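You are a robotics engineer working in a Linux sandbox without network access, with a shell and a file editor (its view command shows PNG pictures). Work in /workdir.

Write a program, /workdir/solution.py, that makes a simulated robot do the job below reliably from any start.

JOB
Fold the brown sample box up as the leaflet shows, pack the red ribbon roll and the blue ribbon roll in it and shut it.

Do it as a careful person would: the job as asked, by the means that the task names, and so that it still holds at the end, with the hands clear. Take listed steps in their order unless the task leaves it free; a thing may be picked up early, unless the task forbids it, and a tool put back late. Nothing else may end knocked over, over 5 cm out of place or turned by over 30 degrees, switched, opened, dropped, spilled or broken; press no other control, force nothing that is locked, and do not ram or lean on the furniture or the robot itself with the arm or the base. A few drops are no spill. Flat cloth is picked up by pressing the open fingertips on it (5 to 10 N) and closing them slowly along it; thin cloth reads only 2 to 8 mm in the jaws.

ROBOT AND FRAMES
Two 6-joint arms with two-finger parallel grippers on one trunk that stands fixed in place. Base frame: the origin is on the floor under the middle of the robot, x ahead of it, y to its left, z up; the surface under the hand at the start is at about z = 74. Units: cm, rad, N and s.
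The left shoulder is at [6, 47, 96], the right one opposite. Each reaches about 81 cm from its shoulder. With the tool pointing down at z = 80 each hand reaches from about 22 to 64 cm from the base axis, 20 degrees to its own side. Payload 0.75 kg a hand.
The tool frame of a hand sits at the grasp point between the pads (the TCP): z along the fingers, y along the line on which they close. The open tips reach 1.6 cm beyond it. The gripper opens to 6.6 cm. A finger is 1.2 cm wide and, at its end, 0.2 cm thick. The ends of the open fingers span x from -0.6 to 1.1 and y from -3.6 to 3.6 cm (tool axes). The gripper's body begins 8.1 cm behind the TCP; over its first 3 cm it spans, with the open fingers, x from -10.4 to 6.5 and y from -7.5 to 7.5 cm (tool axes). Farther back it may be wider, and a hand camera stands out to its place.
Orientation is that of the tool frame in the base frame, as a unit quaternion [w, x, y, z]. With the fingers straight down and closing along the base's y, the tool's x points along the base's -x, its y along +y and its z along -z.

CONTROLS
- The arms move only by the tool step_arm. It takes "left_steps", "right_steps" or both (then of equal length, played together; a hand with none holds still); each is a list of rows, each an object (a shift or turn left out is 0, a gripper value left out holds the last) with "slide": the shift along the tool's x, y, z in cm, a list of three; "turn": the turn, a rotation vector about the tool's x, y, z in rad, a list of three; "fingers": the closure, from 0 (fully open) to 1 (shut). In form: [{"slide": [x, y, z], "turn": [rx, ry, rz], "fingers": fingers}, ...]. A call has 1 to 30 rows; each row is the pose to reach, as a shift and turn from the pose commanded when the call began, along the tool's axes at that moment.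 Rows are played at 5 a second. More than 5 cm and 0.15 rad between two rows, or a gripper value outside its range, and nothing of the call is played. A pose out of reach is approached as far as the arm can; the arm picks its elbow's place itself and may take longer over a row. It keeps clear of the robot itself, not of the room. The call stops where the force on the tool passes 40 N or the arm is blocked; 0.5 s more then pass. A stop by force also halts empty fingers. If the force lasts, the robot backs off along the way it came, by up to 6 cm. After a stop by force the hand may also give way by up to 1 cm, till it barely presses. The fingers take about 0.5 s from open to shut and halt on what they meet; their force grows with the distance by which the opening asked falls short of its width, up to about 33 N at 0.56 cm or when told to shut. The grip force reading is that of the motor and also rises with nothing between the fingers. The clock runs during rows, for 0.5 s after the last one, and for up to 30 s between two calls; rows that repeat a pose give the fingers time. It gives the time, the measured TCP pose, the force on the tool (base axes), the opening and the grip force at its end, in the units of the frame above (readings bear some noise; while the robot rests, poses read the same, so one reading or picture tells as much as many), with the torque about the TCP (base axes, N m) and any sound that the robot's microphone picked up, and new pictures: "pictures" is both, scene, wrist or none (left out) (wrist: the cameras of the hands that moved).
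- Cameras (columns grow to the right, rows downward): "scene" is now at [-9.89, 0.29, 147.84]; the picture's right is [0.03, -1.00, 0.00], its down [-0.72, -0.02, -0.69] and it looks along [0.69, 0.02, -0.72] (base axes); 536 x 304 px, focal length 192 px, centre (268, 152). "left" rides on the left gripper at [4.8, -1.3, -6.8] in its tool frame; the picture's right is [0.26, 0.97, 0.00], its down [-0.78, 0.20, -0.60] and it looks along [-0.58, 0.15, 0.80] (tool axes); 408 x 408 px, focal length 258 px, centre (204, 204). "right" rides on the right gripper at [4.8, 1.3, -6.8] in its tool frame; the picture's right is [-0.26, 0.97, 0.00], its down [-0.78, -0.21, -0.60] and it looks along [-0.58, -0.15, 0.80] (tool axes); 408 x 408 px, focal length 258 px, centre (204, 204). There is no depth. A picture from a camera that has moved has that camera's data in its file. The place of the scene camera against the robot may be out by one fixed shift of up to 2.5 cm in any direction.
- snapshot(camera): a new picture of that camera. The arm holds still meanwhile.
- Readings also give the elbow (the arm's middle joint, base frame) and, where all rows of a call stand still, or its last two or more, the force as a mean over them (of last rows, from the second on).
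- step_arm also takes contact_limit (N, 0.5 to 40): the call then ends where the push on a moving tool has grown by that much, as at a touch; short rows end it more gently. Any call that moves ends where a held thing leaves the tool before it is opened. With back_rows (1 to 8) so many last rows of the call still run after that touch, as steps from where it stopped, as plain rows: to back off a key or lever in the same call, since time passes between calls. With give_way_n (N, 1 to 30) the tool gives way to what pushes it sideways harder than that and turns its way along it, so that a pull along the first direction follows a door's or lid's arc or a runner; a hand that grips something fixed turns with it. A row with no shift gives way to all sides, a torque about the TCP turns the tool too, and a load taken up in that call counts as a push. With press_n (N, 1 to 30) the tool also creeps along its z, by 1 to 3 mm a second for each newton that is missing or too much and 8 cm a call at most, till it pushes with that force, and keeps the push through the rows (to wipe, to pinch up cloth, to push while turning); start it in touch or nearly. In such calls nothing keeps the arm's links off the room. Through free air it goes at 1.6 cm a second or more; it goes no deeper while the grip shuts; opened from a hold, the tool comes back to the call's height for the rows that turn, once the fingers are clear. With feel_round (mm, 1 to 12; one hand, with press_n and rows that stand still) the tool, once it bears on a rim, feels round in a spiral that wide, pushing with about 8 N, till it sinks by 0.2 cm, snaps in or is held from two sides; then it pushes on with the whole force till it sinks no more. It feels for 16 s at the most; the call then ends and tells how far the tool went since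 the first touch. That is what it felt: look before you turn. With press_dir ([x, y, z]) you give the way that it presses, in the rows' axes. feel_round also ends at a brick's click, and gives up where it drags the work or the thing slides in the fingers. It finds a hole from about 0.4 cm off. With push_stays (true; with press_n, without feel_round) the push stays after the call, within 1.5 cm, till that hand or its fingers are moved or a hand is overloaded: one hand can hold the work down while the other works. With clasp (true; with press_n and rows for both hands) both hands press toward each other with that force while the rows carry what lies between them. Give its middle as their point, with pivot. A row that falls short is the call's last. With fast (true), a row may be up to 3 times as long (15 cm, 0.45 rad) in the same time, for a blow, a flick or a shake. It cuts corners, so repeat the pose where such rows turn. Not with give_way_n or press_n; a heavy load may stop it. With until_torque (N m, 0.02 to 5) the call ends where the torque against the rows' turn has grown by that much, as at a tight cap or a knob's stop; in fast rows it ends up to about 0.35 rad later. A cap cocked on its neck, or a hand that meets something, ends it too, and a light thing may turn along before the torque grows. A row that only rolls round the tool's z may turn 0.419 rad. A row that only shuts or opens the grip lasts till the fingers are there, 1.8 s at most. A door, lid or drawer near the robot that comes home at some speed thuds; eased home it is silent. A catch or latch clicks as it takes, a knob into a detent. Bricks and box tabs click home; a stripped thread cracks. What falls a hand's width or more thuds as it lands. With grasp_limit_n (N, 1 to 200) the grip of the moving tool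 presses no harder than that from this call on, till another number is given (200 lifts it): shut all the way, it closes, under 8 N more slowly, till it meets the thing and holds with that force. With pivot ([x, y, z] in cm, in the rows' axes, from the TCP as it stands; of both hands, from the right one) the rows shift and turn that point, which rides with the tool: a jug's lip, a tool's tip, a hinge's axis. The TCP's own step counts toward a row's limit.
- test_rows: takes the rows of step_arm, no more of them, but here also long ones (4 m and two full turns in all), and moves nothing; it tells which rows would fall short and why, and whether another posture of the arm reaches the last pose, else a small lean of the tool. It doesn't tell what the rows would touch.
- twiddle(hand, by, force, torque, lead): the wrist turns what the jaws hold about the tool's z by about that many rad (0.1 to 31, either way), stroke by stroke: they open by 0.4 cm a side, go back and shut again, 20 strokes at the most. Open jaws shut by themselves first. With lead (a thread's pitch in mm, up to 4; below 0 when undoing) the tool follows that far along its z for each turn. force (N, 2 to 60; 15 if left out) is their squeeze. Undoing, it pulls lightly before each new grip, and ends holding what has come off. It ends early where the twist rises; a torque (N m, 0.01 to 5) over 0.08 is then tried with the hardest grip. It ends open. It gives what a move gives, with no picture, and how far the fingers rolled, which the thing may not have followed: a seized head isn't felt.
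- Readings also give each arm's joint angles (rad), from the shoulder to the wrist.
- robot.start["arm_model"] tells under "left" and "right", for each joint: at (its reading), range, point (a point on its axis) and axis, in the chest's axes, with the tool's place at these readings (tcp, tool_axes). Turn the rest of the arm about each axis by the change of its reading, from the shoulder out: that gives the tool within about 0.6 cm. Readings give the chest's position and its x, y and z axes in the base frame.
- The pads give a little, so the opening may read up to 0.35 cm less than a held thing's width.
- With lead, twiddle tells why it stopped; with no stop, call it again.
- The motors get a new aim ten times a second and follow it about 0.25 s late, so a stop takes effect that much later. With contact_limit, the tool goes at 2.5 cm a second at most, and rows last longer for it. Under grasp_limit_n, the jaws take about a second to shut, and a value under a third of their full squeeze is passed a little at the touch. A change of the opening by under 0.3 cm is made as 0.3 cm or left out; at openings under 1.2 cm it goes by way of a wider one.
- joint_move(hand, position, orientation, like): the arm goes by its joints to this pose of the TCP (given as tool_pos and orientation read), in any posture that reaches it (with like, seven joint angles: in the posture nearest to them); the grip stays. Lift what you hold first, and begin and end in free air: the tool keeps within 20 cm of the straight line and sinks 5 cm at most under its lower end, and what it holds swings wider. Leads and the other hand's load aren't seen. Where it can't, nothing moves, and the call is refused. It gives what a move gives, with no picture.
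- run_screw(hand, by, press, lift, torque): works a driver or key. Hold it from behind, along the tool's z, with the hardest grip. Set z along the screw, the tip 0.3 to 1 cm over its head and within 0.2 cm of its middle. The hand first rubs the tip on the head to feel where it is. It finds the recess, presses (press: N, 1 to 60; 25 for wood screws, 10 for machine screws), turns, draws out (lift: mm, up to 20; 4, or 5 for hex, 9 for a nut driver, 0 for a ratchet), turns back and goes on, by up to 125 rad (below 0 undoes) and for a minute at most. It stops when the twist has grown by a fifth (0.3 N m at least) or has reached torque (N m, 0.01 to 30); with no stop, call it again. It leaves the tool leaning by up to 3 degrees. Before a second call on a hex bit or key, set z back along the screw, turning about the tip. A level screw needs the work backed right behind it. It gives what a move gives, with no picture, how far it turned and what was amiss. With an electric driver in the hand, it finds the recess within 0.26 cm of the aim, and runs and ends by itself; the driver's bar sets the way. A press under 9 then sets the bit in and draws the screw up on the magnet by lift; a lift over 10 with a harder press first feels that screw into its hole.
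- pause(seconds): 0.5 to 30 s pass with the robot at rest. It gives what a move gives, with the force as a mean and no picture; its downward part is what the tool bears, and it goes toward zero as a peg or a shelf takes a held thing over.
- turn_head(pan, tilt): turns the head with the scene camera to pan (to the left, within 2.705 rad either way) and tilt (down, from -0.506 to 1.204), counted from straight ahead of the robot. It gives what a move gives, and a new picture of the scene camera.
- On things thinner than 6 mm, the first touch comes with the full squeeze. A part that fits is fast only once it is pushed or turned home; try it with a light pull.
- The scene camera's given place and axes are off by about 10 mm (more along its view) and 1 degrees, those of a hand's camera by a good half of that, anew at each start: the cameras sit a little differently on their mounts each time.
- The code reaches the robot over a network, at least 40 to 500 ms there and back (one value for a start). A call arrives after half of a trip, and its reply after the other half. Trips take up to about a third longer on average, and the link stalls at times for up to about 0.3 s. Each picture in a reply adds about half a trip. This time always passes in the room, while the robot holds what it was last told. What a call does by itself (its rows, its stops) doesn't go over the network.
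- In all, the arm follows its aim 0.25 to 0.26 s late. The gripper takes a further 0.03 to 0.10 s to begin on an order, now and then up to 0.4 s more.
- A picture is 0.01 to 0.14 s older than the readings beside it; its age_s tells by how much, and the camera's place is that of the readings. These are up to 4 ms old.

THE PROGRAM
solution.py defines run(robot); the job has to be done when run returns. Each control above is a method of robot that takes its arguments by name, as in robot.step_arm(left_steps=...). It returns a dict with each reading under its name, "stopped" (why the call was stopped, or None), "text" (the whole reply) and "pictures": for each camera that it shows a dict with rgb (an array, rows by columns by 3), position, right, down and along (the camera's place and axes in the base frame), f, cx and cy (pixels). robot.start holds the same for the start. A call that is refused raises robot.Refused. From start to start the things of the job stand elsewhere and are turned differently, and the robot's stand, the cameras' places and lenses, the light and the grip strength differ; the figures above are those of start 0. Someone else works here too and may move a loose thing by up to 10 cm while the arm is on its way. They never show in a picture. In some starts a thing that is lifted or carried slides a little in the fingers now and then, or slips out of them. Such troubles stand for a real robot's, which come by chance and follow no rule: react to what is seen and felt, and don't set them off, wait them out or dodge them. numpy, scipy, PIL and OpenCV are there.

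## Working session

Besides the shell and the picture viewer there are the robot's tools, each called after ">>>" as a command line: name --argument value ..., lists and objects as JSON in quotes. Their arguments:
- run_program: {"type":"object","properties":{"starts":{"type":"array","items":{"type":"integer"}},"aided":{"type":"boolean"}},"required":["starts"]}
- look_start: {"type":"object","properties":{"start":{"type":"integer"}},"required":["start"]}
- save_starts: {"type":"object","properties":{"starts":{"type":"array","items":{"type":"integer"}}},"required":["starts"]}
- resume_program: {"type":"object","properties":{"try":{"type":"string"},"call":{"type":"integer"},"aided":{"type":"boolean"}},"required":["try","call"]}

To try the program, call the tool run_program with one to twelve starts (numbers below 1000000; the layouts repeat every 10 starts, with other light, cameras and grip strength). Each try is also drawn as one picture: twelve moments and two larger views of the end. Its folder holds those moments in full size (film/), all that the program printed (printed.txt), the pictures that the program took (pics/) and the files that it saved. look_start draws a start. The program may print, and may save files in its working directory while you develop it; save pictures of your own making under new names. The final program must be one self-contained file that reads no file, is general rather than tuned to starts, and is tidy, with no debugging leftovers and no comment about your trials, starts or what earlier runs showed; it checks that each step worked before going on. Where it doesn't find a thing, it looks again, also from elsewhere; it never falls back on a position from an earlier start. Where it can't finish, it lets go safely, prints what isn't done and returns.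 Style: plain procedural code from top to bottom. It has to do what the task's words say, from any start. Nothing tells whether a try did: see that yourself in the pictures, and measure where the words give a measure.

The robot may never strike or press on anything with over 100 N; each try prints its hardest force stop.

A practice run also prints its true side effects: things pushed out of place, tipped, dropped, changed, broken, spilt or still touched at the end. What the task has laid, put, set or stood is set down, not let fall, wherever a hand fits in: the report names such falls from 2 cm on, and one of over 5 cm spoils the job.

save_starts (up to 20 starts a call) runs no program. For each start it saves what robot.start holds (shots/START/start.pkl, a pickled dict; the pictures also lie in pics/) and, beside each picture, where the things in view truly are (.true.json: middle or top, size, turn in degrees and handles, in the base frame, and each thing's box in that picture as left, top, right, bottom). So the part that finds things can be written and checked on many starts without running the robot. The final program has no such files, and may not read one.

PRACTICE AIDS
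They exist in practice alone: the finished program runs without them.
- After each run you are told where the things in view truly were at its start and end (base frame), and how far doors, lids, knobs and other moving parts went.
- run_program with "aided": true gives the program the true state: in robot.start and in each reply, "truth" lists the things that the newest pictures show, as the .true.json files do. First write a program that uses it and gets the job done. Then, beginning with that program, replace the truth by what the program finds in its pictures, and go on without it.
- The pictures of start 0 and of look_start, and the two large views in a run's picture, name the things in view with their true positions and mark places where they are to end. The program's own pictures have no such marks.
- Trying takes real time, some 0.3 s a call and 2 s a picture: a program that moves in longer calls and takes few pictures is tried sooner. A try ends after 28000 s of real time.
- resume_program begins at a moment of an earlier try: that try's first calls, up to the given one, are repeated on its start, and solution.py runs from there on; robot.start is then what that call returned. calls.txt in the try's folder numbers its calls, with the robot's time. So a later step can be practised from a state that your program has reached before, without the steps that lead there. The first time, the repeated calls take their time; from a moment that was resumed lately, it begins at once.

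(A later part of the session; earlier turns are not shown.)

```bash
cd /workdir && cat box.py steps.py
```

```text
# ---------------------------------------------------------------- the box

def mirrored(half):
    return half + [(-x, y) for x, y in half[::-1]]


def make_panels():
    """The blank: x across, y towards the lid. Each panel has a parent, a point on its crease,
    the way it sticks out from there, and an outline."""
    panels = {
        'floor': (None, (0, 0), (0, 0), mirrored([(7.6, -8.15), (7.6, 8.15)])),
        'front wall': ('floor', (0, -8.15), (0, -1), mirrored([(7.7, -13.1), (7.7, -8.15)])),
        'wall top': ('front wall', (0, -13.1), (0, -1), mirrored([(7.45, -13.75), (7.45, -13.1)])),
        'inner wall': ('wall top', (0, -13.75), (0, -1), mirrored([(7.1, -18.5), (7.39, -13.75)])),
        'back wall': ('floor', (0, 8.15), (0, 1), mirrored([(7.7, 8.15), (7.7, 13.05)])),
        'lid': ('back wall', (0, 13.05), (0, 1), mirrored([(7.3, 13.05), (7.3, 28.3)])),
        'lid flap': ('lid', (0, 28.3), (0, 1), mirrored([(6.82, 28.3), (5.55, 32.69)]))}
    for name, s in (('right', 1), ('left', -1)):
        side = name + ' side'
        for key, parent, crease, out, outline in (
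                (side, 'floor', (7.6, 0), (1, 0), [(7.6, -7.85), (12.6, -7.85), (12.6, 7.85), (7.6, 7.85)]),
                (name + ' front ear', side, (10.15, -7.85), (0, -1),
                 [(7.9, -13.83), (11.41, -13.83), (12.4, -11.83), (12.4, -7.85), (7.9, -7.85)]),
                (name + ' back ear', side, (10.15, 7.85), (0, 1),
                 [(7.9, 7.85), (12.4, 7.85), (12.4, 11.58), (11.41, 13.58), (7.9, 13.58)]),
                (name + ' lid wing', 'lid', (7.3, 22.3), (1, 0),
                 [(7.3, 13.6), (8.2, 14.1), (9, 14.68), (10, 15.9), (11.32, 18.31), (11.32, 26.3), (7.3, 27.9)])):
            panels[key] = (parent, (s * crease[0], crease[1]), (s * out[0], out[1]),
                           [(s * x, y) for x, y in outline][::s])
    for name, (parent, crease, out, outline) in panels.items():
        crease, out = vec(*crease, CARD / 2), vec(*out, 0)
        outline = np.array([(x, y, CARD / 2) for x, y in outline])
        panels[name] = SimpleNamespace(parent=parent, crease=crease, out=out, axis=np.cross(out, UP),
                                       outline=outline, width=((outline - crease) @ out).max())
    return panels


CARD = .3
SIDES = {1: 'right', -1: 'left'}
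PANELS = make_panels()


def panel_frames(place, angles):
    """Turn and shift that take each panel from the flat blank to where it is."""
    frames = {'floor': (rz(place[2]), vec(place[0], place[1], TABLE))}
    for name, panel in PANELS.items():
        if panel.parent:
            R, p = frames[panel.parent]
            fold = about(panel.axis, angles[name])
            frames[name] = R @ fold, p + R @ (panel.crease - fold @ panel.crease)
    return frames


def at(x, y, z=0.):
    """A point given in the box's own axes."""
    return rz(S.place[2]) @ vec(x, y, z) + vec(S.place[0], S.place[1], TABLE)


def way(x, y, z=0.):
    return rz(S.place[2]) @ vec(x, y, z)


def crease_of(name):
    """Middle of a panel's crease, its outward way when unfolded, and its axis."""
    panel = PANELS[name]
    R, p = panel_frames(S.place, S.angles)[panel.parent]
    return p + R @ panel.crease, R @ panel.out, R @ panel.axis


def work_balls(without=()):
    """Raised card edges and loose rolls, as balls."""
    points = []
    for name, (R, p) in panel_frames(S.place, S.angles).items():
        if name not in without:
            corners = PANELS[name].outline @ R.T + p
            for a, b in zip(corners, np.roll(corners, 1, 0)):
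                points += list(np.linspace(a, b, int(np.linalg.norm(b - a) / 2) + 2))
    balls = [(*p, .2) for p in points if p[2] > TABLE + .8]
    return np.array(balls + [(*p, TABLE, 3.2) for p in S.rolls.values()] + [(0, 0, 0, 0)])


def comfort(h, poses, opening, obstacles, other=None):
    """The least margin (cm, or tenths of a rad) along these poses."""
    least, last = 9., None
    for pose in poses:
        q = solve(h, *pose)
        least = min(least, 10 * ease(h, q))
        if least < 0:
            return least
        if last is not None and np.abs(q - last).max() > 1.6:
            return -1.
        last = q
        balls = arm_balls(h, q, opening)
        least = min(least, room_gap(balls), ball_gap(balls[balls[:, 3] > 1.85], obstacles))
        if other is not None:
            least = min(least, ball_gap(balls, other) - 1)
    return least


# ---------------------------------------------------------------- placing the work within reach

EASY = .8           # a plan with this margin needs no better place


def park(h):
    tip, R = tips(h)
    home = vec(31, -36 * MIRROR[h], 94)
    if np.linalg.norm(tip - home) > 4:
        goto(h, home, frame(-UP, vec(0, 1, 0)))


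def approach(h, tip, R, opening, height=9., stop=1.):
    """From above down to just over that pose."""
    goto(h, tip + height * UP, R)
    return follow(h, [(tip + stop * UP, R)], 1.5, gaps=opening)


def leanings(h, point, leans, turns=(0, 90, 180, 270), side=0):
    """Orientations that point down, and by these angles away from the shoulder."""
    away = about(UP, side) @ unit((point - S.arm[h].shoulder) * (1, 1, 0))
    for lean in leans:
        for turn in turns:
            yield lean, about(np.cross(away, UP), lean) @ frame(-UP, about(UP, turn) @ away)


def haul(h, shift, press):
    """Drag the pinned card along."""
    goal = tips(h)[0] + shift
    for _ in range(4):
        left = (goal - tips(h)[0]) * (1, 1, 0)
        far = np.linalg.norm(left)
        if far < .8:
            break
        slide(h, left * (1 + .5 / far), press, int(far / .9) + 2, hold=1)


def drag(shift):
    obstacles, choices = work_balls(), []
    for h in HANDS:
        for point in (at(0, 0, CARD), at(0, -3, CARD), at(0, 3, CARD), at(0, 20, CARD)):
            if point @ way(0, 1) < at(0, 8) @ way(0, 1) or S.angles['back wall'] + S.angles['lid'] < 5:
                for lean, R in leanings(h, point, (0, 15, 30)):
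                    score = min(comfort(h, [(point, R)], 0, obstacles), 1.5,
                                comfort(h, [(point + shift, R)], 0, obstacles + (*shift, 0)))
                    choices.append((score - lean / 60 - np.linalg.norm(point - at(0, 0)) / 60, h, point, R))
    score, h, point, R = max(choices, key=lambda c: c[0])
    print('drag', shift, h, '%.1f' % score)
    park(OTHER[h])
    approach(h, point, R, 0)
    bear_down(h, 8)
    before = tips(h)[0]
    haul(h, shift, 8)
    S.place[:2] += (tips(h)[0] - before)[:2]
    lift(h, 9)
    return h


def arrange(planner, *arguments):
    """A plan for the next piece of work; the box is dragged first if it lies awkwardly."""
    plan = planner(*arguments)
    if plan.score >= EASY:
        return plan
    place, best, shift = S.place.copy(), plan.score + .25, None
    grid = [vec(x, y, 0) for x in np.arange(-15, 16, 2.5) for y in np.arange(-15, 16, 2.5)]
    for step in sorted(grid, key=np.linalg.norm)[1:]:
        cost = np.linalg.norm(step) / 40
        if 1.5 - cost <= best:
            break
        if has_room(place, step):
            S.place = place + step
            score = planner(*arguments).score - cost
            if score > best:
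                best, shift = score, step
    S.place = place
    if shift is not None:
        look(drag(shift))
        plan = planner(*arguments)
    return plan


def best_of(choices):
    return max(choices, key=lambda c: c.score, default=SimpleNamespace(score=-9, info=()))


# ---------------------------------------------------------------- raising a panel with one hand
# One fingertip pins the card inside the crease, the other takes the panel's edge, and the hand
# rolls about the first. Card springs back by a good third, so it takes several strokes.

PIN = 23            # N
ROLL = 36           # degrees


def rest_angle(bent):
    return max(0., .64 * (bent - 10))


def astride(pin, R, out, axis, roll, opening):
    """The hand's pose with one fingertip on the pin point."""
    turn = about(axis, roll)
    return pin + turn @ out * opening / 2, turn @ R


def plan_stroke(name):
    crease, out, axis = crease_of(name)
    width, angle = PANELS[name].width, S.angles[name]
    if name == 'inner wall':
        crease, out, axis = crease_of('wall top')
        width, angle = width + .6, angle + S.angles['wall top']
    flat = angle < 4
    reach = width * np.cos(np.radians(angle)) + CARD / 2 * np.sin(np.radians(angle))
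    room = .55 if flat else .7
    inside = min(FULL_GAP - room - reach, 1.5 if flat else width + .7)
    span = min(FULL_GAP, inside + max(reach, .5) + room)
    obstacles, choices = work_balls([name]), []
    for h in HANDS:
        for lean in range(-30, 31, 10):
            for along in (0,) if name == 'inner wall' else (-2, 0, 2):
                for flip in (1, -1):
                    R = about(out, lean) @ frame(-UP, flip * out)
                    pin = crease + along * axis - inside * out + CARD / 2 * UP
                    poses = (astride(pin - drift * out, R, out, axis, roll, g) for roll, g, drift in
                             ((-5, span, -.5), (0, span, 1.5), (ROLL / 2, span - 1, 2), (ROLL + 2, 3, 3), (ROLL, 3, 0)))
                    score = min(comfort(h, poses, 4, obstacles), 1.5) - (lean / 40) ** 2 - abs(along) / 20
                    choices.append(SimpleNamespace(score=score, h=h, R=R, pin=pin, info=(lean, along, flip)))
    plan = best_of(choices)
    vars(plan).update(out=out, axis=axis, width=width, flat=flat, inside=inside, span=span)
    return plan


def stroke(name, furthest):
    plan = arrange(plan_stroke, name)
    h, R, out, axis, span, inside, flat = plan.h, plan.R, plan.out, plan.axis, plan.span, plan.inside, plan.flat
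    arm = S.arm[h]
    print('stroke', name, '%.1f' % plan.score, h, plan.info, 'a %.1f' % inside)

    def finger(side, pose=None):
        tip, turned = pose or arm.pose
        return tip + side * turned @ R.T @ out * gap(h) / 2

    def rolled(pose):
        return np.degrees(np.arcsin((pose[1] @ R.T @ out)[2] / np.cross(axis, out)[2]))

    def moment():
        return S.now[h + '_moment'] @ axis

    def trace(path, press, hold=0):
        """Keep the pinning fingertip still through these rolls and openings."""
        point, lead = finger(-1), rolled(arm.pose) - rolled(tips(h))
        poses = [astride(point, R, out, axis, roll + lead, g) for roll, g in path]
        return nudge(h, poses, press, [g for _, g in path], hold)

    park(OTHER[h])
    approach(h, *astride(plan.pin, R, out, axis, -5 if flat else 1, span), span)
    bear_down(h, PIN)
    if flat:
        first = moment()
        for _ in range(10):
            nudge(h, swing(h, finger(1), axis, .6, 1), PIN, hold=1)
            if moment() < first - .04 * PIN:
                break
    landed = finger(-1, tips(h))
    slide(h, -(.4 if flat else 1.4) * out, PIN, gaps=.62 * inside, hold=3, grasp_limit_n=13)
    start = finger(-1, tips(h))
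    for _ in range(7):
        slide(h, -.8 * out, PIN, 3, hold=1)
        if (start - finger(-1, tips(h))) @ out > .3:
            break
    for _ in range(5):
        step = min(13, ROLL - rolled(tips(h)))
        if step < 2 or flat and gap(h) < plan.width - 1.5:
            break
        nudge(h, drifting(swing(h, finger(-1), axis, step, 1.5 if flat else 2.5), -.045 * step * out), PIN)
    back = []
    if furthest > 140 and inside > plan.width - .9:
        radius = inside * np.sin(np.radians(ROLL))
        for angle in np.radians(np.linspace(90 + ROLL, furthest, 9)[1:]):
            across = inside + radius * np.cos(angle) + CARD / 2 * np.sin(angle)
            rise = radius * np.sin(angle) - CARD / 2 * np.cos(angle) - CARD / 2
            back.insert(0, (np.degrees(np.arctan2(rise, across)), np.hypot(rise, across)))
        trace(back[::-1], PIN + 4, 10)
        brief(h, 'LW RW FL', 'scene')
        back = back[1::2]
    else:
        nudge(h, press=PIN, hold=10)
    print('   t%.0f g%.2f' % (rolled(tips(h)), gap(h)))
    slide(h, 1.5 * out, 7, hold=1)
    trace(back + list(np.linspace(back[-1] if back else (rolled(tips(h)), gap(h)), (3, span), 17)[1:]), 7)
    haul(h, out * ((landed - finger(-1, tips(h))) @ out), 7)
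    lift(h, 9)
    return h


# ---------------------------------------------------------------- sliding the box by a standing side

def plan_carry(goal):
    start, obstacles, choices = S.place.copy(), work_balls(), []
    turn = (goal[2] - start[2] + np.pi) % (2 * np.pi) - np.pi
    for h in HANDS:
        for side in SIDES:
            for y in (-3, 3):
                for lean in (-30, -15, 0, 15, 30):
                    for flip in (1, -1):
                        tip, R = at(7.9 * side, y, 2.3), about(way(1, 0), lean) @ frame(-UP, way(flip, 0))
                        poses = [(rz(k * turn) @ (tip - at(0, 0)) + at(0, 0) + k * (goal - start) * (1, 1, 0),
                                  rz(k * turn) @ R) for k in np.linspace(0, 1, 4)]
                        score = min(comfort(h, poses[:1], 4, obstacles), comfort(h, poses, 4, obstacles[-1:]), 1.5)
                        choices.append(SimpleNamespace(score=score - (lean / 60) ** 2, h=h, poses=poses))
    return best_of(choices)


def carry(goal):
    plan = plan_carry(goal)
    h = plan.h
    print('carry', h, '%.1f' % plan.score)
    park(OTHER[h])
    approach(h, *plan.poses[0], 4, stop=0)
    nudge(h, gaps=0, hold=4, grasp_limit_n=20)
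    follow(h, plan.poses[1:], .8, 3, hold=1)
    nudge(h, gaps=3, hold=2)
    S.place = goal.copy()
    follow(h, [(plan.poses[-1][0] + 9 * UP, plan.poses[-1][1])], 1.5)
    return h
```

```bash
cd /workdir && cat front.py
```

```text
# ---------------------------------------------------------------- work with one hand holding the floor down

def finger_points(sides):
    """The edges of the fingers on these sides (+1, -1) of the tool's y, from the middle of the pad's end."""
    return np.array([(x, y * (.21 + .43 * d), -d) for d in np.arange(0, 6.1, .5)
                     for x in (-.49 - .36 * d, .49 + .22 * d) for y in (0, *sides)])


def girth(R, normal, along, extent, sides=(1, -1)):
    """How far the fingers stand out from their tip towards a panel that reaches so far along them."""
    points = finger_points(sides) @ R.T
    return (points[points @ along <= extent] @ normal).max()


def spot(name, angle, x, y):
    """A point of a panel, given on the flat blank, and the panel's axes at that angle."""
    R, p = panel_frames(S.place, {**S.angles, name: angle})[name]
    return p + R @ vec(x, y, CARD / 2), R


def plan_hold(h, end):
    """Shut fingers on the floor, leaning away from the end of the box that is worked on."""
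    obstacles, choices = work_balls(), []
    for point in (at(x, -4.5 * end, CARD) for x in (-.5, .5)):
        for side in (-40, 0, 40):
            for lean, R in leanings(h, point, (20, 32, 44), side=side):
                score = min(comfort(h, [(point, R)], 0, obstacles), 1.5)
                if score > 0:
                    balls = arm_balls(h, solve(h, point, R), 0)
                    into = ((balls[:, :3] - at(0, 0)) @ way(0, end) + balls[:, 3]).max()
                    choices.append(SimpleNamespace(score=score - max(into + 3, 0) / 12 - lean / 400, ease=score, h=h,
                                                   point=point, R=R, balls=balls, info=(lean, side, round(into, 1))))
    return best_of(choices)


def hold_down(hold):
    approach(hold.h, hold.point, hold.R, 0)
    bear_down(hold.h, PIN)
    nudge(hold.h, press=PIN, hold=2, push_stays=True)


def let_up(h):
    home = unit((S.arm[h].shoulder - tips(h)[0]) * (1, 1, 0))
    slide(h, -.05 * (PIN - 6) * home, 6, 3, hold=1)
    lift(h, 9)


def strive(h, tip, R, opening=0., tries=1, most=4., **options):
    """Move against a resistance: the aim is led on by as much as the soft arm stays behind.
    Returns how far short the fingertips end."""
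    arm = S.arm[h]
    for _ in range(tries):
        part = between(arm.pose, [(tip + arm.lead, R)], .6, 4)
        gaps = np.linspace(arm.gap, opening, len(part) + 1)[1:]
        if not play(h, [command(h, *pose) for pose in part], gaps, 0, **options):
            return np.inf
        short = tip - tips(h)[0]
        arm.lead = arm.lead + short - np.clip(short, -.25, .25)
        arm.lead *= most / max(most, np.linalg.norm(arm.lead))
        if np.linalg.norm(short) < .5:
            break
    return np.linalg.norm(short)


def push_along(plan, back, most, names=''):
    """Come down at the first pose, go through the others, ease off to one of them and rise."""
    h = plan.h
    approach(h, *plan.poses[0], plan.gaps[0], stop=0)
    for k in range(1, len(plan.poses)):
        if strive(h, *plan.poses[k], plan.gaps[k], 3 if k == len(plan.poses) - 1 else 1, most) > 1.8:
            print('blocked', k)
            break
        if S.verbose: brief(h, names, 'scene')
    brief(h, names, 'scene')
    for k in range(k - 1, back - 1, -1) if k > back else range(k - 1, -1, -1):
        follow(h, [plan.poses[k]], .8, gaps=plan.gaps[k])
    follow(h, [(plan.poses[k][0] + 9 * UP, plan.poses[k][1])], 1.5)


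def plan_ear(hold, side, end):
    """One pad pushes the ear round, low down: pushed high up, the side would tip in and ground it."""
    name = SIDES[side] + (' back ear' if end > 0 else ' front ear')
    h, obstacles, choices = OTHER[hold.h], work_balls(), []
    angles = np.linspace(S.angles[name], 156, 9)
    spots = [spot(name, angle, 8.9 * side, 12.2 * end) for angle in angles]
    for lean in (15, 25, 35):
        for first, last in ((14, -22), (14, -8), (6, -22), (6, -8), (0, -15)):
            for flip in (1, -1):
                poses, gaps, high = [], [], 0
                for k, (point, panel) in enumerate(spots):
                    tilt = np.interp(angles[k], (30, 130), (first, last))
                    R = about(way(-end, 0), lean) @ about(way(0, side), tilt) @ frame(-UP, way(side * flip, 0))
                    normal, along = panel[:, 2], side * panel[:, 0]
                    off = girth(R, normal, along, 3.5, [flip])
                    high = max(high, (off - girth(R, normal, along, .8, [flip])) * (1 if angles[k] < 60 else .4))
                    opening = np.interp(angles[k], (75, 115), (3, 0))
                    finger = point - normal * (off + CARD / 2 + 1.2 * (k == 0))
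                    finger[2] = max(finger[2], TABLE + 1.1)
                    poses.append((finger - flip * R[:, 1] * opening / 2, R))
                    gaps.append(opening)
                score = min(comfort(h, poses[::2], 2, obstacles, hold.balls), 1.5) - high - lean / 400
                choices.append(SimpleNamespace(score=score, h=h, poses=poses, gaps=gaps, info=(lean, first, last, flip, round(high, 1))))
    return best_of(choices)


def plan_side(hold, side, end, furthest):
    """Push a side in, or out if it stands steeper than that."""
    name = SIDES[side] + ' side'
    h, obstacles, choices = OTHER[hold.h], work_balls(), []
    first = S.angles[name]
    spots = [spot(name, angle, 11.2 * side, 3.5 * end)
             for angle in np.linspace(first, furthest, int(abs(furthest - first) / 14) + 2)]
    for lean in (10, 25, 40):
        for tilt in (-30, -15, 0, 15, 30):
            for flip in (1, -1):
                R, poses = about(way(-end, 0), lean) @ about(way(0, 1), tilt) @ frame(-UP, way(0, flip)), []
                for k, (point, panel) in enumerate(spots):
                    normal = np.sign(furthest - first) * panel[:, 2]
                    off = girth(R, normal, side * panel[:, 0], 1.4) + CARD / 2 + 1.4 * (k == 0)
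                    poses.append((point - off * normal, R))
                score = min(comfort(h, poses[::2], 0, obstacles, hold.balls), 1.5) - (tilt / 80) ** 2 - lean / 200
                choices.append(SimpleNamespace(score=score, h=h, poses=poses, gaps=[0] * len(poses), info=(lean, tilt, flip)))
    return best_of(choices)


# Front wall, wall top and inner wall as they go over, with the hand's lean and opening.
ROLL_OVER = [(80, 0, 52, -45, 6), (90, 5, 60, -42, 6.5), (90, 15, 80, -36, 6.5), (90, 35, 90, -28, 5.6),
             (90, 55, 95, -18, 4), (90, 70, 98, -8, 2.2), (90, 85, 95, 0, 1.2)]
FRONT = 'front wall', 'wall top', 'inner wall'


def plan_front(hold):
    """One finger pushes the inner wall up, over and down; the other comes down outside the front wall."""
    h, now = OTHER[hold.h], (*(S.angles[name] for name in FRONT), -45, 0)
    path, points = [now, now, np.add(now, ROLL_OVER[0]) / 2] + ROLL_OVER, []
    for k, state in enumerate(path):
        R, p = panel_frames(S.place, {**S.angles, **dict(zip(FRONT, state))})['inner wall']
        points.append(p + R @ vec(0, -16.4 if k < 3 else -16.9, -2.5 if k == 0 else -.2))
    obstacles, choices = work_balls(FRONT), []
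    inward, axis = way(0, 1), way(-1, 0)
    for flip in (1, -1):
        rolls, seats = [], []
        for tilt in range(-20, 31, 10):
            R = about(inward, tilt) @ frame(-UP, flip * inward)
            poses = [astride(point, R, -inward, axis, *state[3:]) for point, state in zip(points, path)]
            score = min(comfort(h, poses, 2, obstacles, hold.balls), 1.5) - (tilt / 90) ** 2
            rolls.append(SimpleNamespace(score=score, h=h, poses=poses, gaps=[p[4] for p in path], info=(tilt, flip)))
        for x, tilt in ((3, 28), (3, 18), (-3, -12), (-3, -22)):
            pose = at(x, -7.75, 2.3), about(inward, tilt) @ frame(-UP, flip * inward)
            score = comfort(h, [pose], 1.5, obstacles)
            if score > 0:
                seat = plan_seat(hold.h, arm_balls(h, solve(h, *pose), 1.5))
                seat.score, seat.clasp, seat.info = min(score, seat.score), pose, (x, tilt, *seat.info)
                seats.append(seat)
        plan = best_of(rolls)
        plan.seat = best_of(seats)
        plan.info = (*plan.info, round(plan.score, 1), round(plan.seat.score, 1), plan.seat.info)
        plan.score = min(plan.score, plan.seat.score)
        choices.append(plan)
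    if S.verbose: print(*[c.info for c in choices])
    return best_of(choices)


def plan_seat(h, other):
    """Shut fingers laid across the top of the front wall from inside the box."""
    obstacles, choices = work_balls(FRONT), []
    for x in (-4, -2.5, 2.5, 4):
        for swing_by in (-30, -15, 0, 15, 30):
            for lean in (62, 67):
                for turn in (0, 180):
                    R = about(UP, swing_by) @ about(way(-1, 0), lean) @ frame(-UP, about(UP, turn) @ way(0, 1))
                    under = finger_points((1, -1)) @ R.T
                    under = under[np.abs(under @ way(0, 1) - 1.5) < .5]
                    tip = at(x, -7.6, 5.6) - 1.5 * way(0, 1) - under[:, 2].min() * UP
                    score = min(comfort(h, [(tip, R), (tip + 4 * UP, R)], 0, obstacles, other), 1.5)
                    choices.append(SimpleNamespace(score=score - abs(swing_by) / 100 - abs(lean - 67) / 30,
                                                   h=h, tip=tip, R=R, info=(x, swing_by, lean, turn)))
    return best_of(choices)


def plan_end(end):
    choices = []
    for h in HANDS:
        hold = plan_hold(h, end)
        if hold.score > -9:
            parts = [plan_ear(hold, side, end) for side in SIDES] + [plan_side(hold, side, end, 149 if end > 0 else 92) for side in SIDES] + ([plan_front(hold)] if end < 0 else [])
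            choices.append(SimpleNamespace(score=min(hold.ease, *(p.score for p in parts)), hold=hold, parts=parts))
    return best_of(choices)


def plan_break(hold):
    """Take the inner wall by its faces and lift the front wall by it."""
    h, obstacles, choices = OTHER[hold.h], work_balls(FRONT), []
    first = S.angles['front wall']
    states = [(first, 0, max(48 - first, S.angles['inner wall'])), (max(first, 20), 0, 36), (max(first, 42), 0, 22),
              (65, 0, 10), (86, 0, -4), (48, 0, 38)]
    for tilt in range(-20, 31, 10):
        for flip in (1, -1):
            poses = []
            for state in states:
                R, p = panel_frames(S.place, {**S.angles, **dict(zip(FRONT, state))})['inner wall']
                poses.append((p + R @ vec(0, -16.3, CARD / 2), about(way(0, 1), tilt) @ frame(R[:, 1], flip * R[:, 2])))
            score = min(comfort(h, poses, 3, obstacles, hold.balls), 1.5) - (tilt / 60) ** 2
            choices.append(SimpleNamespace(score=score, h=h, poses=poses, info=(tilt, flip)))
    return best_of(choices)


def break_front(plan):
    h, (tip, R) = plan.h, plan.poses[0]
    goto(h, tip - 8 * R[:, 2] + 2 * UP, R)
    follow(h, [(tip - 4 * R[:, 2], R), (tip, R)], 1.2, gaps=4.5)
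    nudge(h, gaps=0, hold=4, grasp_limit_n=200)
    for pose in plan.poses[1:-1]:
        strive(h, *pose, 0, 2, 2.5)
        brief(h, 'FW WT IW LS RS', 'scene')
    tip, R = plan.poses[-1]
    follow(h, [(tip, R)], 1)
    nudge(h, gaps=4, hold=2)
    follow(h, [(tip - 4 * R[:, 2], R), (tip - 8 * R[:, 2] + 2 * UP, R)], 1.5)


def roll_over(work):
    h = work.h
    approach(h, *work.poses[0], 0, stop=0)
    for k in range(1, len(work.poses)):
        strive(h, *work.poses[k], work.gaps[k], 2, 2, grasp_limit_n=200)
    brief(h, 'FW WT IW LS RS', 'scene')
    follow(h, [work.seat.clasp], 1, 4, 1.7)
    strive(h, *work.seat.clasp, 1.7, 3, 2)


def press_ridge(h, tip, R):
    strive(h, tip + .9 * UP, R, 0, 2, 1.5)
    for force in (5, 12, 19, 26, 26):
        slide(h, (tip - tips(h)[0]) * (1.3, 1.3, 0) + .25 * way(0, 1) * (force > 5), force, 3, hold=2 + 3 * (force == 5))
    brief(h, 'FW WT IW LS RS', 'scene', OTHER[h])


def ease_off(h, tip, R):
    slide(h, -.5 * way(0, 1), 5, 3, hold=2)
    lift(h, 1.2)


def latch(seat):
    """The wall top is creased with the jaws loose, the tabs are brought over their slots, then pressed home."""
    h, jaws, N = seat.h, OTHER[seat.h], 'FW WT IW LS RS'
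    tip, R = seat.tip, seat.R
    goto(h, tip + 6 * UP, R)
    press_ridge(h, tip, R)
    ease_off(h, tip, R)
    nudge(jaws, gaps=0, hold=4, grasp_limit_n=200)
    nudge(jaws, gaps=0, hold=3, grasp_limit_n=5)
    brief(jaws, N, 'scene', h)
    tip = tip + way(0, 1) * ((tips(jaws)[0] - at(0, -7.8)) @ way(0, 1))
    press_ridge(h, tip, R)
    nudge(jaws, gaps=3, hold=2)
    slide(h, (tip - tips(h)[0]) * (1.3, 1.3, 0) + .25 * way(0, 1), 26, 3, hold=6)
    brief(jaws, N, 'scene', h)
    ease_off(h, tip, R)
    follow(h, [(tip + 7 * UP, R)])
    brief(jaws, N, 'scene', h)
    follow(jaws, [(seat.clasp[0] - 9 * seat.clasp[1][:, 2], seat.clasp[1])], 1.5)
```

```bash
cd /workdir && cat lid.py pack.py hook.py x5.py mk.sh; cat off.py lg.py vw.py
```

```text
# ---------------------------------------------------------------- back wall and lid

LID = 'back wall', 'lid', 'lid flap', 'left lid wing', 'right lid wing'


def lid_spot(name, state, x, y, z=CARD / 2):
    """A point of the lid or its flap, given on the flat blank, at these angles of back wall, lid and flap."""
    R, p = panel_frames(S.place, {**S.angles, **dict(zip(LID, state))})[name]
    return p + R @ vec(x, y, z), R


def plan_tray_hold(h):
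    """Shut fingers on the floor of the finished tray, leaning out over its front wall."""
    obstacles, choices = work_balls(), []
    for point in (at(0, y, CARD) for y in (-1.5, 0)):
        for lean in (15, 22, 29, 36):
            for swing_by in (-50, -25, 0, 25, 50):
                for turn in (0, 90, 180, 270):
                    R = about(UP, swing_by) @ about(way(1, 0), lean) @ frame(-UP, about(UP, turn) @ way(0, 1))
                    score = min(comfort(h, [(point, R)], 0, obstacles), 1.5)
                    if score > 0:
                        balls = arm_balls(h, solve(h, point, R), 0)
                        score = min(score, 2 * ball_gap(balls[balls[:, 3] > 1.2], obstacles))
                        crease = (balls[:, :3] - at(0, 8.15, 5))
                        ahead, above = crease @ way(0, -1), crease[:, 2]
                        far = np.hypot(ahead, above)
                        slope = np.degrees(np.arctan2(above, ahead) + np.arcsin(np.minimum(balls[:, 3] / far, 1)))
                        free = 164 - slope[far < 18 + balls[:, 3]].max()
                        choices.append(SimpleNamespace(score=min(score, 1) + min(free, 130) / 20, ease=score, h=h, point=point, R=R,
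                                                       balls=balls, free=free, info=(lean, swing_by, turn, round(free))))
    return best_of(choices)


def plan_raise(hold, last_flap=35):
    """Take the flap by its faces and lead it up till the back wall stands."""
    h, obstacles, choices = OTHER[hold.h], work_balls(LID), []
    totals = np.linspace(S.angles['back wall'] + S.angles['lid'], 72, 7)
    flaps = np.linspace(S.angles['lid flap'], last_flap, 7)
    for x in (-2, 0, 2):
        for tilt in (-30, -15, 0, 15, 30):
            for flip in (1, -1):
                poses = []
                for total, flap in zip(totals, flaps):
                    point, panel = lid_spot('lid flap', (total, 0, flap), x, 30.3)
                    poses.append((point, about(panel[:, 2], tilt) @ frame(-panel[:, 1], flip * panel[:, 2])))
                score = min(comfort(h, poses, 2, obstacles, hold.balls), 1.5) - (tilt / 60) ** 2 - abs(x) / 10
                choices.append(SimpleNamespace(score=score, h=h, poses=poses, info=(x, tilt, flip)))
    return best_of(choices)


def plan_close(h, other):
    """One open finger pushes the lid over and slides down it, till the other stands behind the back wall."""
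    obstacles, choices = work_balls(LID), []
    now = vec(S.angles['back wall'], S.angles['lid'])
    upright = vec(90, min(now[1] + 14, 58))
    states = [now - (4, 6), *np.linspace(now, upright, 5)[1:], *np.linspace(upright, (90, 64), 4)[1:]]
    for tilt in (-30, -15, 0, 15, 30):
        for flip in (1, -1):
            R, poses = about(way(0, 1), tilt) @ about(way(-1, 0), 35) @ frame(-UP, way(0, flip)), []
            for state in states:
                if sum(state) < 80:
                    finger = lid_spot('lid', state, 0, 28.3, -.2)[0] - 2.5 * way(0, .2, 1)
                else:
                    finger = lid_spot('lid', state, 0, 13.05 + np.interp(sum(state), (95, 150), (12.7, 5.2)), -.15)[0]
                poses.append((finger + flip * R[:, 1] * FULL_GAP / 2, R))
            score = min(comfort(h, poses, FULL_GAP, obstacles, other), 1.5)
            choices.append(SimpleNamespace(score=score - (tilt / 60) ** 2, h=h, poses=poses, states=states, info=(tilt, flip)))
    return best_of(choices)


def plan_tuck(h):
    """Open fingers stand before the front wall; later they push the flap in and take it down behind that wall."""
    now = [S.angles[name] for name in LID[:3]]
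    states = [(*now[:2], now[2] - 12), (89, 68, 90), (87, 71, 112), (87, 75, 112), (87, 79, 108)]
    obstacles, choices = work_balls(LID), []
    for lean in (32, 40, 48):
        for flip in (1, -1):
            R = about(way(1, 0), lean) @ frame(-UP, way(flip, 0))
            edge = .49 * R[:, 0] * np.sign(R[2, 0])
            poses = [(lid_spot('lid flap', state, 0, 31.3, -.05)[0] - edge, R) for state in states]
            stop = at(0, -8.35, 4.3) - edge, R
            score = min(comfort(h, [stop] + poses[1:], 5, obstacles), 1.5) - abs(lean - 40) / 40 - .3 * (R[2, 0] < 0)
            choices.append(SimpleNamespace(score=score, h=h, poses=poses, stop=stop, info=(lean, flip)))
    return best_of(choices)


# ---------------------------------------------------------------- the rolls

ROLL_WIDTH, ROLL_HEIGHT = 5.6, 1.9


def plan_pack(colour, berth):
    """One hand that reaches both the roll and its berth at the same lean."""
    roll, choices = vec(*S.rolls[colour], TABLE + .55), []
    others = np.array([(*p, TABLE + 1, 2.9) for c, p in S.rolls.items() if c != colour] + [(0, 0, 0, 0)])
    obstacles = work_balls()

    def grip(h, point, heading, lean):
        across = about(UP, heading) @ way(0, 1)
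        R = about(across, lean) @ frame(-UP, across)
        tip = point + (.49 * abs(np.sin(np.radians(lean)))) * UP + .4 * R[:, 2] / -R[2, 2] * (1, 1, 0)
        score = min(comfort(h, [(tip, R), (tip + 8 * UP, R)], FULL_GAP, obstacles), 1.5)
        if score > 0:
            balls = arm_balls(h, solve(h, tip, R), FULL_GAP)
            score = min(score, ball_gap(balls, others) + .6, ball_gap(balls, obstacles[obstacles[:, 3] < 1]) + .6)
        return SimpleNamespace(score=score, pose=(tip, R), heading=heading)

    for h in HANDS:
        for lean in (0, -12, 12, -24, 24):
            pick = best_of([grip(h, roll, heading, lean) for heading in range(0, 360, 30)])
            put = best_of([grip(h, berth + (CARD + .7) * UP, heading, lean) for heading in range(0, 360, 15)])
            choices.append(SimpleNamespace(score=min(pick.score, put.score) - abs(lean) / 50, h=h, pick=pick.pose,
                                           put=put.pose, info=(h, lean, pick.heading, put.heading)))
    return best_of(choices)


def pack(colour, berth):
    plan = plan_pack(colour, berth)
    h = plan.h
    print('pack', colour, '%.1f' % plan.score, plan.info)
    park(OTHER[h])
    approach(h, *plan.pick, FULL_GAP, stop=2.5)
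    strive(h, plan.pick[0] + 2.5 * UP, plan.pick[1], FULL_GAP, 2, 1)
    strive(h, *plan.pick, FULL_GAP, 1, 1)
    nudge(h, gaps=0, hold=4, grasp_limit_n=25)
    print('  gap', gap(h))
    follow(h, [(plan.pick[0] + 7.5 * UP, plan.pick[1])], 1.5)
    goto(h, plan.put[0] + 7 * UP, plan.put[1])
    follow(h, [(plan.put[0] + 1.5 * UP, plan.put[1])], 1.5)
    strive(h, *plan.put, 0, 2, 1)
    print('  gap', gap(h), inbox(tips(h)[0]))
    nudge(h, gaps=FULL_GAP, hold=2)
    follow(h, [(plan.put[0] + 9 * UP, plan.put[1])], 1.5)
    S.rolls[colour] = berth[:2]
    return h


# ================================================================ dev hook
import pickle
np.set_printoptions(precision=2, suppress=True, linewidth=170)
MODEL={'left': {'at': [0.52255, -0.24312, 0.0, 1.9628, 0.00017, 1.4392, 0.51924], 'range': [[-3.05433, 3.05433], [-1.81514, 1.22173], [0.0, 0.0], [0.03491, 3.10669], [-3.05433, 3.05433], [-1.8326, 2.19911], [-3.05433, 3.05433]], 'point': [[6.0, 47.0, -4.8], [6.0, 47.0, 0.0], [6.0, 47.0, 0.0], [4.75, 47.72, 30.55], [21.89, 37.85, 27.59], [30.46, 32.91, 26.1], [30.3, 33.0, 15.63]], 'axis': [[0.0, 0.0, -1.0], [0.4992, 0.8665, 0.0], [0.0, 0.0, 0.0], [0.4992, 0.8665, 0.0], [-0.8569, 0.4936, 0.1483], [0.4991, 0.8665, -0.0002], [0.015, -0.0084, 0.9999]], 'slides': [False, False, False, False, False, False, False], 'tcp': [30.17, 33.08, 6.13], 'tool_axes': [[-0.9999, 0.0025, 0.0142], [0.0026, 1.0, 0.0084], [-0.0142, 0.0084, -0.9999]]}, 'right': {'at': [-0.36739, 0.10577, 0.0, 1.87797, -0.00052, 1.18525, -0.36477], 'range': [[-3.05433, 3.05433], [-1.81514, 1.22173], [0.0, 0.0], [0.03491, 3.10669], [-3.05433, 3.05433], [-1.8326, 2.19911], [-3.05433, 3.05433]], 'point': [[6.0, -47.0, -4.81], [6.0, -47.0, 0.0], [6.0, -47.0, 0.0], [14.48, -50.26, 29.2], [31.58, -56.84,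 21.18], [40.13, -60.13, 17.16], [39.86, -60.04, 6.69]], 'axis': [[0.0, 0.0, 1.0], [0.3591, 0.9333, 0.0], [0.0, 0.0, 0.0], [0.3591, 0.9333, 0.0], [0.8548, -0.329, -0.4013], [0.3589, 0.9334, -0.0005], [-0.0258, 0.0094, -0.9996]], 'slides': [False, False, False, False, False, False, False], 'tcp': [39.62, -59.95, -2.8], 'tool_axes': [[-0.9997, 0.0031, 0.025], [0.0033, 1.0, 0.0093], [-0.025, 0.0094, -0.9996]]}}
LOG=[]; S.verbose=0
SHORT={'left side':'LS','right side':'RS','left front ear':'LFE','right front ear':'RFE','left back ear':'LBE','right back ear':'RBE','front wall':'FW','wall top':'WT','inner wall':'IW','back wall':'BW','lid':'LID','left lid wing':'LW','right lid wing':'RW','lid flap':'FL'}
_call=call
def call(name,**k):
    r=_call(name,**k); LOG.append((name,k,{},r))
    if r.get('stopped'): print('STOP',len(LOG)-1,name,r['stopped'])
    for key in r:
        if 'out of reach' in key: print('REACH',len(LOG)-1,key)
    for l in r.get('text','').split('\n'):
        if re.search('click|sound|thud|heard',l): print('SOUND',len(LOG)-1,l)
    return r
def truth(*cams):
    return {t['name'].replace('brown sample box','').strip():t for cam in cams or ['scene'] for t in call('snapshot',camera=cam).get('truth',[])}
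def tr(tag='',*cams,use=True):
    T=truth(*cams); b=T.get('',{})
    if use:
        if b: S.place=vec(*b['centre'][:2],np.radians(b['yaw']))
        S.angles.update({n:T[n]['now'] for n in SHORT if n in T})
    print(tag,len(LOG)-1,'box',b.get('centre'),b.get('yaw'),b.get('tilt'),' '.join(f"{SHORT[n]}={T[n]['now']:.0f}" for n in SHORT if n in T and abs(T[n]['now'])>.5),'|',*[SHORT[n] for n in SHORT if n not in T and abs(S.angles[n])>.5])
    return T
def inbox(p): return rz(S.place[2]).T@(p-at(0,0))
def rept(h,tag=''):
    p,R=tips(h); c,Rc=S.arm[h].pose; B=rz(S.place[2])
    print(tag,h[0],'tip',inbox(p),'err',B.T@(p-c),np.degrees(B.T@rotvec(R@Rc.T)).round(1),'F',(B.T@vec(*S.now[h+'_force'])).round(0),'gap',gap(h))
def begin(robot):
    S.robot,S.now=robot,robot.start; LOG.append(('start',{},{},robot.start))
    S.now.setdefault('chest position',[0,0,96])
    S.arm={h:read_arm(robot.start.get('arm_model',MODEL)[h]) for h in HANDS}
    S.arm['left'].offset=np.radians([0.09,0.5,-1.1,-0.65,2.07,0.04]); S.arm['right'].offset=np.radians([1.,-0.64,0.74,-1.52,-1.13,0.02])
    S.angles={n:0. for n in PANELS if n!='floor'}; S.rolls={}
    for h in HANDS:
        take_stock(h); S.arm[h].gap=gap(h)
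def run(robot):
    begin(robot)
    try: test()
    finally: pickle.dump(LOG,open('log.pkl','wb'))
def look(h):
    old=dict(S.angles); T=truth(h,'scene'); b=T.get('',{})
    if b: S.place=vec(*b['centre'][:2],np.radians(b['yaw']))
    S.angles.update({n:T[n]['now'] for n in SHORT if n in T})
    print('  look',len(LOG)-1,S.place[:2].round(1),round(np.degrees(S.place[2])),*[f"{SHORT[n]}={S.angles[n]:.0f}" for n in SHORT if abs(S.angles[n]-old[n])>1.2])
def has_room(place,step):
    p=place+step
    return 32<p[0]<48 and -22<p[1]<8
def brief(h,names,*cams):
    T=truth(h,*cams); p,R=tips(h); L={v:k for k,v in SHORT.items()}
    print(len(LOG)-1,inbox(p).round(1),'g%.1f'%gap(h),(rz(S.place[2]).T@vec(*S.now[h+'_force'])).round(0),'t',T.get('',{}).get('tilt'),*['%s=%.0f'%(n,T[L[n]]['now']) for n in names.split() if L[n] in T])
def test():
    S.rolls={1:vec(35.3,30),2:vec(47.2,32.2)}
    tr('start','left','right','scene')
    hold=SimpleNamespace(h='right',balls=arm_balls('right',joints('right'),0)); h='left'
    p=plan_break(hold); print(p.score,p.info)
    break_front(p); look(h)
    p=plan_front(hold); print(p.score,p.info)
    roll_over(p); let_up(hold.h); latch(p.seat)
    call('pause',seconds=5)
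    tr('end','left','right','scene')
#!/bin/sh
cat lib.py motion.py box.py steps.py front.py lid.py pack.py hook.py $1 > solution.py && python -c "import ast;ast.parse(open('solution.py').read())"
# offline planner checks
import sys,pickle
exec(open('solution.py').read().split('def test():')[0])
def setup(place,angles={},rolls={}):
    S.now={'chest position':[0,0,96]}
    S.arm={h:read_arm(MODEL[h]) for h in HANDS}
    S.angles={n:0. for n in PANELS if n!='floor'}; S.rolls=rolls
    L={v:k for k,v in SHORT.items()}
    S.angles.update({L[k]:v for k,v in angles.items()}); S.place=vec(place[0],place[1],np.radians(place[2]))
def why(h,poses,opening,obstacles,other=None):
    for pose in poses:
        q=solve(h,*pose)
        if q is None: print('  none'); continue
        b=arm_balls(h,q,opening)
        print('  q',q.round(2),'ease %.1f room %.1f obst %.1f other %.1f'%(10*ease(h,q),room_gap(b),ball_gap(b[b[:,3]>1.85],obstacles),9 if other is None else ball_gap(b,other)-1))
import sys,glob
from off import *
def load(n): return pickle.load(open([d for d in sorted(glob.glob('runs/*')) if d.split('/')[-1].startswith('%03d'%n)][0]+'/log.pkl','rb'))
if __name__=='__main__':
    n,h,a,b=int(sys.argv[1]),{'l':'left','r':'right'}[sys.argv[2]],int(sys.argv[3]),int(sys.argv[4])
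    L=load(n); setup((0,0,0))
    S.arm['left'].offset=np.radians([0.09,0.5,-1.1,-0.65,2.07,0.04]); S.arm['right'].offset=np.radians([1.,-0.64,0.74,-1.52,-1.13,0.02])
    for i,(name,k,_,r) in enumerate(L[:b+1]):
        for t in r.get('truth',[]):
            if t['name']=='brown sample box' and i<=a: S.place=vec(*t['centre'][:2],np.radians(t['yaw']))
        if i>=a and 't' in r and name!='snapshot':
            S.now=r; p,R=tips(h); B=rz(S.place[2]); g=gap(h)
            print(i,name[:5],len(k.get(h+'_steps',[])),'p%s'%round(k.get('press_n',0)),inbox(p+R[:,1]*g/2).round(1),inbox(p-R[:,1]*g/2).round(1),'z',np.degrees(np.arcsin((B.T@R[:,2])[:2])).round(0),'g%.1f'%g,'G%.0f'%r[h+'_grip_force'],'F',(B.T@vec(*r[h+'_force'])).round(0),'STOP' if r.get('stopped') else '')
import sys,glob,cv2,numpy as np
from mont import mont
# vw.py run cols scale crop(x0,y0,x1,y1 or -) ids...
d=[x for x in sorted(glob.glob('/workdir/runs/*')) if x.split('/')[-1].startswith('%03d'%int(sys.argv[1]))][0]
cols=int(sys.argv[2]); sc=float(sys.argv[3]); crop=None if sys.argv[4]=='-' else [int(v) for v in sys.argv[4].split(',')]
fs=sorted(glob.glob(d+'/pics/*.png'),key=lambda f:int(f.split('/')[-1].split('_')[0]))
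if len(sys.argv)==5: print([f.split('/')[-1][:-4] for f in fs]); sys.exit()
ims=[]
for i in sys.argv[5:]:
    for f in fs:
        if int(f.split('/')[-1].split('_')[0])==int(i):
            im=cv2.imread(f)
            if crop: im=im[crop[1]:crop[3],crop[0]:crop[2]]
            im=cv2.resize(im,None,fx=sc,fy=sc,interpolation=cv2.INTER_CUBIC); cv2.putText(im,i,(3,14),0,.5,(0,255,255),1); ims.append(im)
mont(ims,'v/a.png',cols,1)
```

```bash
cd /workdir && sed -n '/^def test/,$p' runs/063_start1/solution.py; echo ------; sed -n '/^def test/,$p' runs/047_start1/solution.py; echo -----; sed -n '/^def test/,$p' runs/058_start1/solution.py; echo ----;  sed -n '/^def test/,$p' runs/062_start1/solution.py
```

```text
def test():
    tr('start','left','right','scene')
    S.angles.update({'front wall':90,'inner wall':91,'wall top':88,'right front ear':90,'left front ear':90,'right back ear':82})
    S.rolls={'a':(35.3,30),'b':(47.2,32.2)}
    carry(vec(41,-3,np.pi)); look('left'); look('right')
    hold=plan_tray_hold('left'); r=plan_raise(hold,48); h=r.h; H=hold.h
    hold_down(hold)
    tip,R=r.poses[0]
    goto(h,tip-9*R[:,2],R); follow(h,[(tip-4*R[:,2],R),(tip,R)],1.5,gaps=3)
    nudge(h,gaps=0,hold=4,grasp_limit_n=200)
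    follow(h,r.poses[1:],1.5,hold=2); brief(h,N,'scene')
    point,panel=lid_spot('lid flap',(30,10,65),r.info[0],30.3)
    R=about(panel[:,2],r.info[1])@frame(-panel[:,1],r.info[2]*panel[:,2])
    follow(h,[(point,R)],1.5)
    nudge(h,gaps=FULL_GAP,hold=2)
    follow(h,[(point-7*R[:,2],R)],1.5)
    look(h)
    c=plan_close(h,hold.balls); print(c.score,c.info)
    tip,R=c.poses[0]
    goto(h,tip+way(0,3,9),R); follow(h,[(tip+way(0,3,0),R),(tip,R)],1.5,gaps=FULL_GAP)
    for pose,state in zip(c.poses[1:5],c.states[1:]):
        strive(h,*pose,FULL_GAP,1,1.5); print(state.round(),end=': '); brief(h,N,'scene')
    tip,R=tips(h); follow(h,[(tip+way(0,5,2),R),(tip+way(0,14,1),R)],1.5)
    let_up(H); look(H)
    for colour,x in (('a',-3.3),('b',3.3)):
        look(pack(colour,at(x,-1)))
    print([ (t['name'],inbox(vec(*t['centre'])).round(1)) for t in call('snapshot',camera=H)['truth'] if 'roll' in t['name']])
    t=plan_tuck(H); c=plan_close(h,arm_balls(H,solve(H,*t.stop),5)); print(t.score,t.info,c.score,c.info)
    tip,R=t.stop
    goto(H,tip+way(0,-3,9),R); follow(H,[(tip+way(0,-2,0),R),(tip,R)],1.5,gaps=5)
    tip,R=c.poses[0]
    goto(h,tip+way(0,5,7),R); follow(h,[(tip+way(0,3,0),R),(tip,R)],1.5,gaps=FULL_GAP)
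    for pose,state in zip(c.poses[1:],c.states[1:]):
        strive(h,*pose,FULL_GAP,1,1.5); print(state.round(),end=': '); brief(h,N,'scene',H)
    follow(H,[(tips(H)[0]+way(0,-3,0),R:=t.stop[1])],1.5); tr('free','left','right','scene')
    t=plan_tuck(H); tip,R=t.poses[0]
    follow(H,[(tip+way(0,-2,0),R)],1.5)
    for pose in t.poses:
        strive(H,*pose,5,3,2.5); print(inbox(pose[0]).round(1),end=' '); brief(H,N,'scene',h)
    tip,R=S.arm[h].pose
    nudge(h,swing(h,tips(h)[0]+way(0,2.7,-1.9),way(1,0),15,3),hold=1); brief(h,N,'scene',H)
    tip,R=tips(H); follow(H,[(tip+way(0,-3,1),R)],.6); brief(h,N,'scene',H)
    tip2,R2=tips(h); follow(h,[(tip2+way(0,2,3),R2),(tip2+way(0,6,8),R2)],1)
    follow(H,[(tip+way(0,-6,8),R)]); call('pause',seconds=10)
    tr('end','left','right','scene')
------
def test():
    S.angles.update({'left side':84,'right side':89,'right front ear':-25,'right back ear':-25,'inner wall':32,'left front ear':-9,'left back ear':-9})
    S.rolls={1:vec(35.3,30),2:vec(47.2,32.2)}
    tr('start','right','scene')
    hold=SimpleNamespace(h='left',balls=arm_balls('left',joints('left'),0)); h='right'
    for side in SIDES:
        S.verbose=side>0
        q=plan_ear(hold,side,1); print(q.info); push_along(q,4,2,ALL); look(h)
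    park(h); let_up(hold.h)
    p=plan_end(-1); hold=p.hold; h=OTHER[hold.h]
    print('%.1f'%p.score,hold.h,hold.info)
    park(h); hold_down(hold); look(hold.h)
    for side in SIDES:
        q=plan_ear(hold,side,-1); print(q.info); push_along(q,4,2,ALL); look(h)
    for side in SIDES:
        if S.angles[SIDES[side]+' side']<81:
            q=plan_side(hold,side,-1,95); print(q.info); push_along(q,0,2,ALL); look(h)
    if min(S.angles['left front ear'],S.angles['right front ear'])<60: return
    fold_front(plan_front(hold))
    let_up(hold.h); look(h)
-----
def test():
    tr('start','left','right','scene')
    tip,R=tips('right'); follow('right',[(tip+7*UP,R)])
    S.rolls={'a':(35.3,30),'b':(47.2,32.2)}
    for name in ('left lid wing','right lid wing','lid flap'):
        for k in range(5):
            if S.angles[name]>=94: break
            look(stroke(name,168))
    for h in HANDS: park(h)
    tr('end','left','right','scene')
----
def test():
    tr('start','left','right','scene')
    S.angles.update({'front wall':90,'inner wall':91,'wall top':88,'right front ear':90,'left front ear':90,'right back ear':82})
    h,H='right','left'
    t=plan_tuck(H); c=plan_close(h,arm_balls(H,solve(H,*t.stop),5)); print(t.score,t.info,c.score,c.info)
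    tip,R=t.stop
    goto(H,tip+way(0,-3,9),R); follow(H,[(tip+way(0,-2,0),R),(tip,R)],1.5,gaps=5)
    tip,R=c.poses[0]
    follow(h,[(tip+way(0,2,0),R),(tip,R)],1.5,gaps=FULL_GAP)
    for pose,state in zip(c.poses[1:],c.states[1:]):
        strive(h,*pose,FULL_GAP,1,1.5); print(state.round(),end=': '); brief(h,N,'scene',H)
    tr('shut','left','right','scene')
    t=plan_tuck(H); tip,R=t.poses[0]
    follow(H,[(tips(H)[0]+way(0,-2.5,0),R),(tip+way(0,-2,0),R)],1.5); tr('free','left','right','scene')
    for pose in t.poses:
        strive(H,*pose,5,3,2.5); print(inbox(pose[0]).round(1),end=' '); brief(H,N,'scene',h)
    tip,R=S.arm[h].pose
    strive(h,tip+way(0,0,-1),R,FULL_GAP,2,2.5); brief(h,N,'scene',H)
    tip,R=tips(H); follow(H,[(tip+way(0,-3,1),R)],.6); brief(H,N,'scene',h)
    tr('end','left','right','scene')
```

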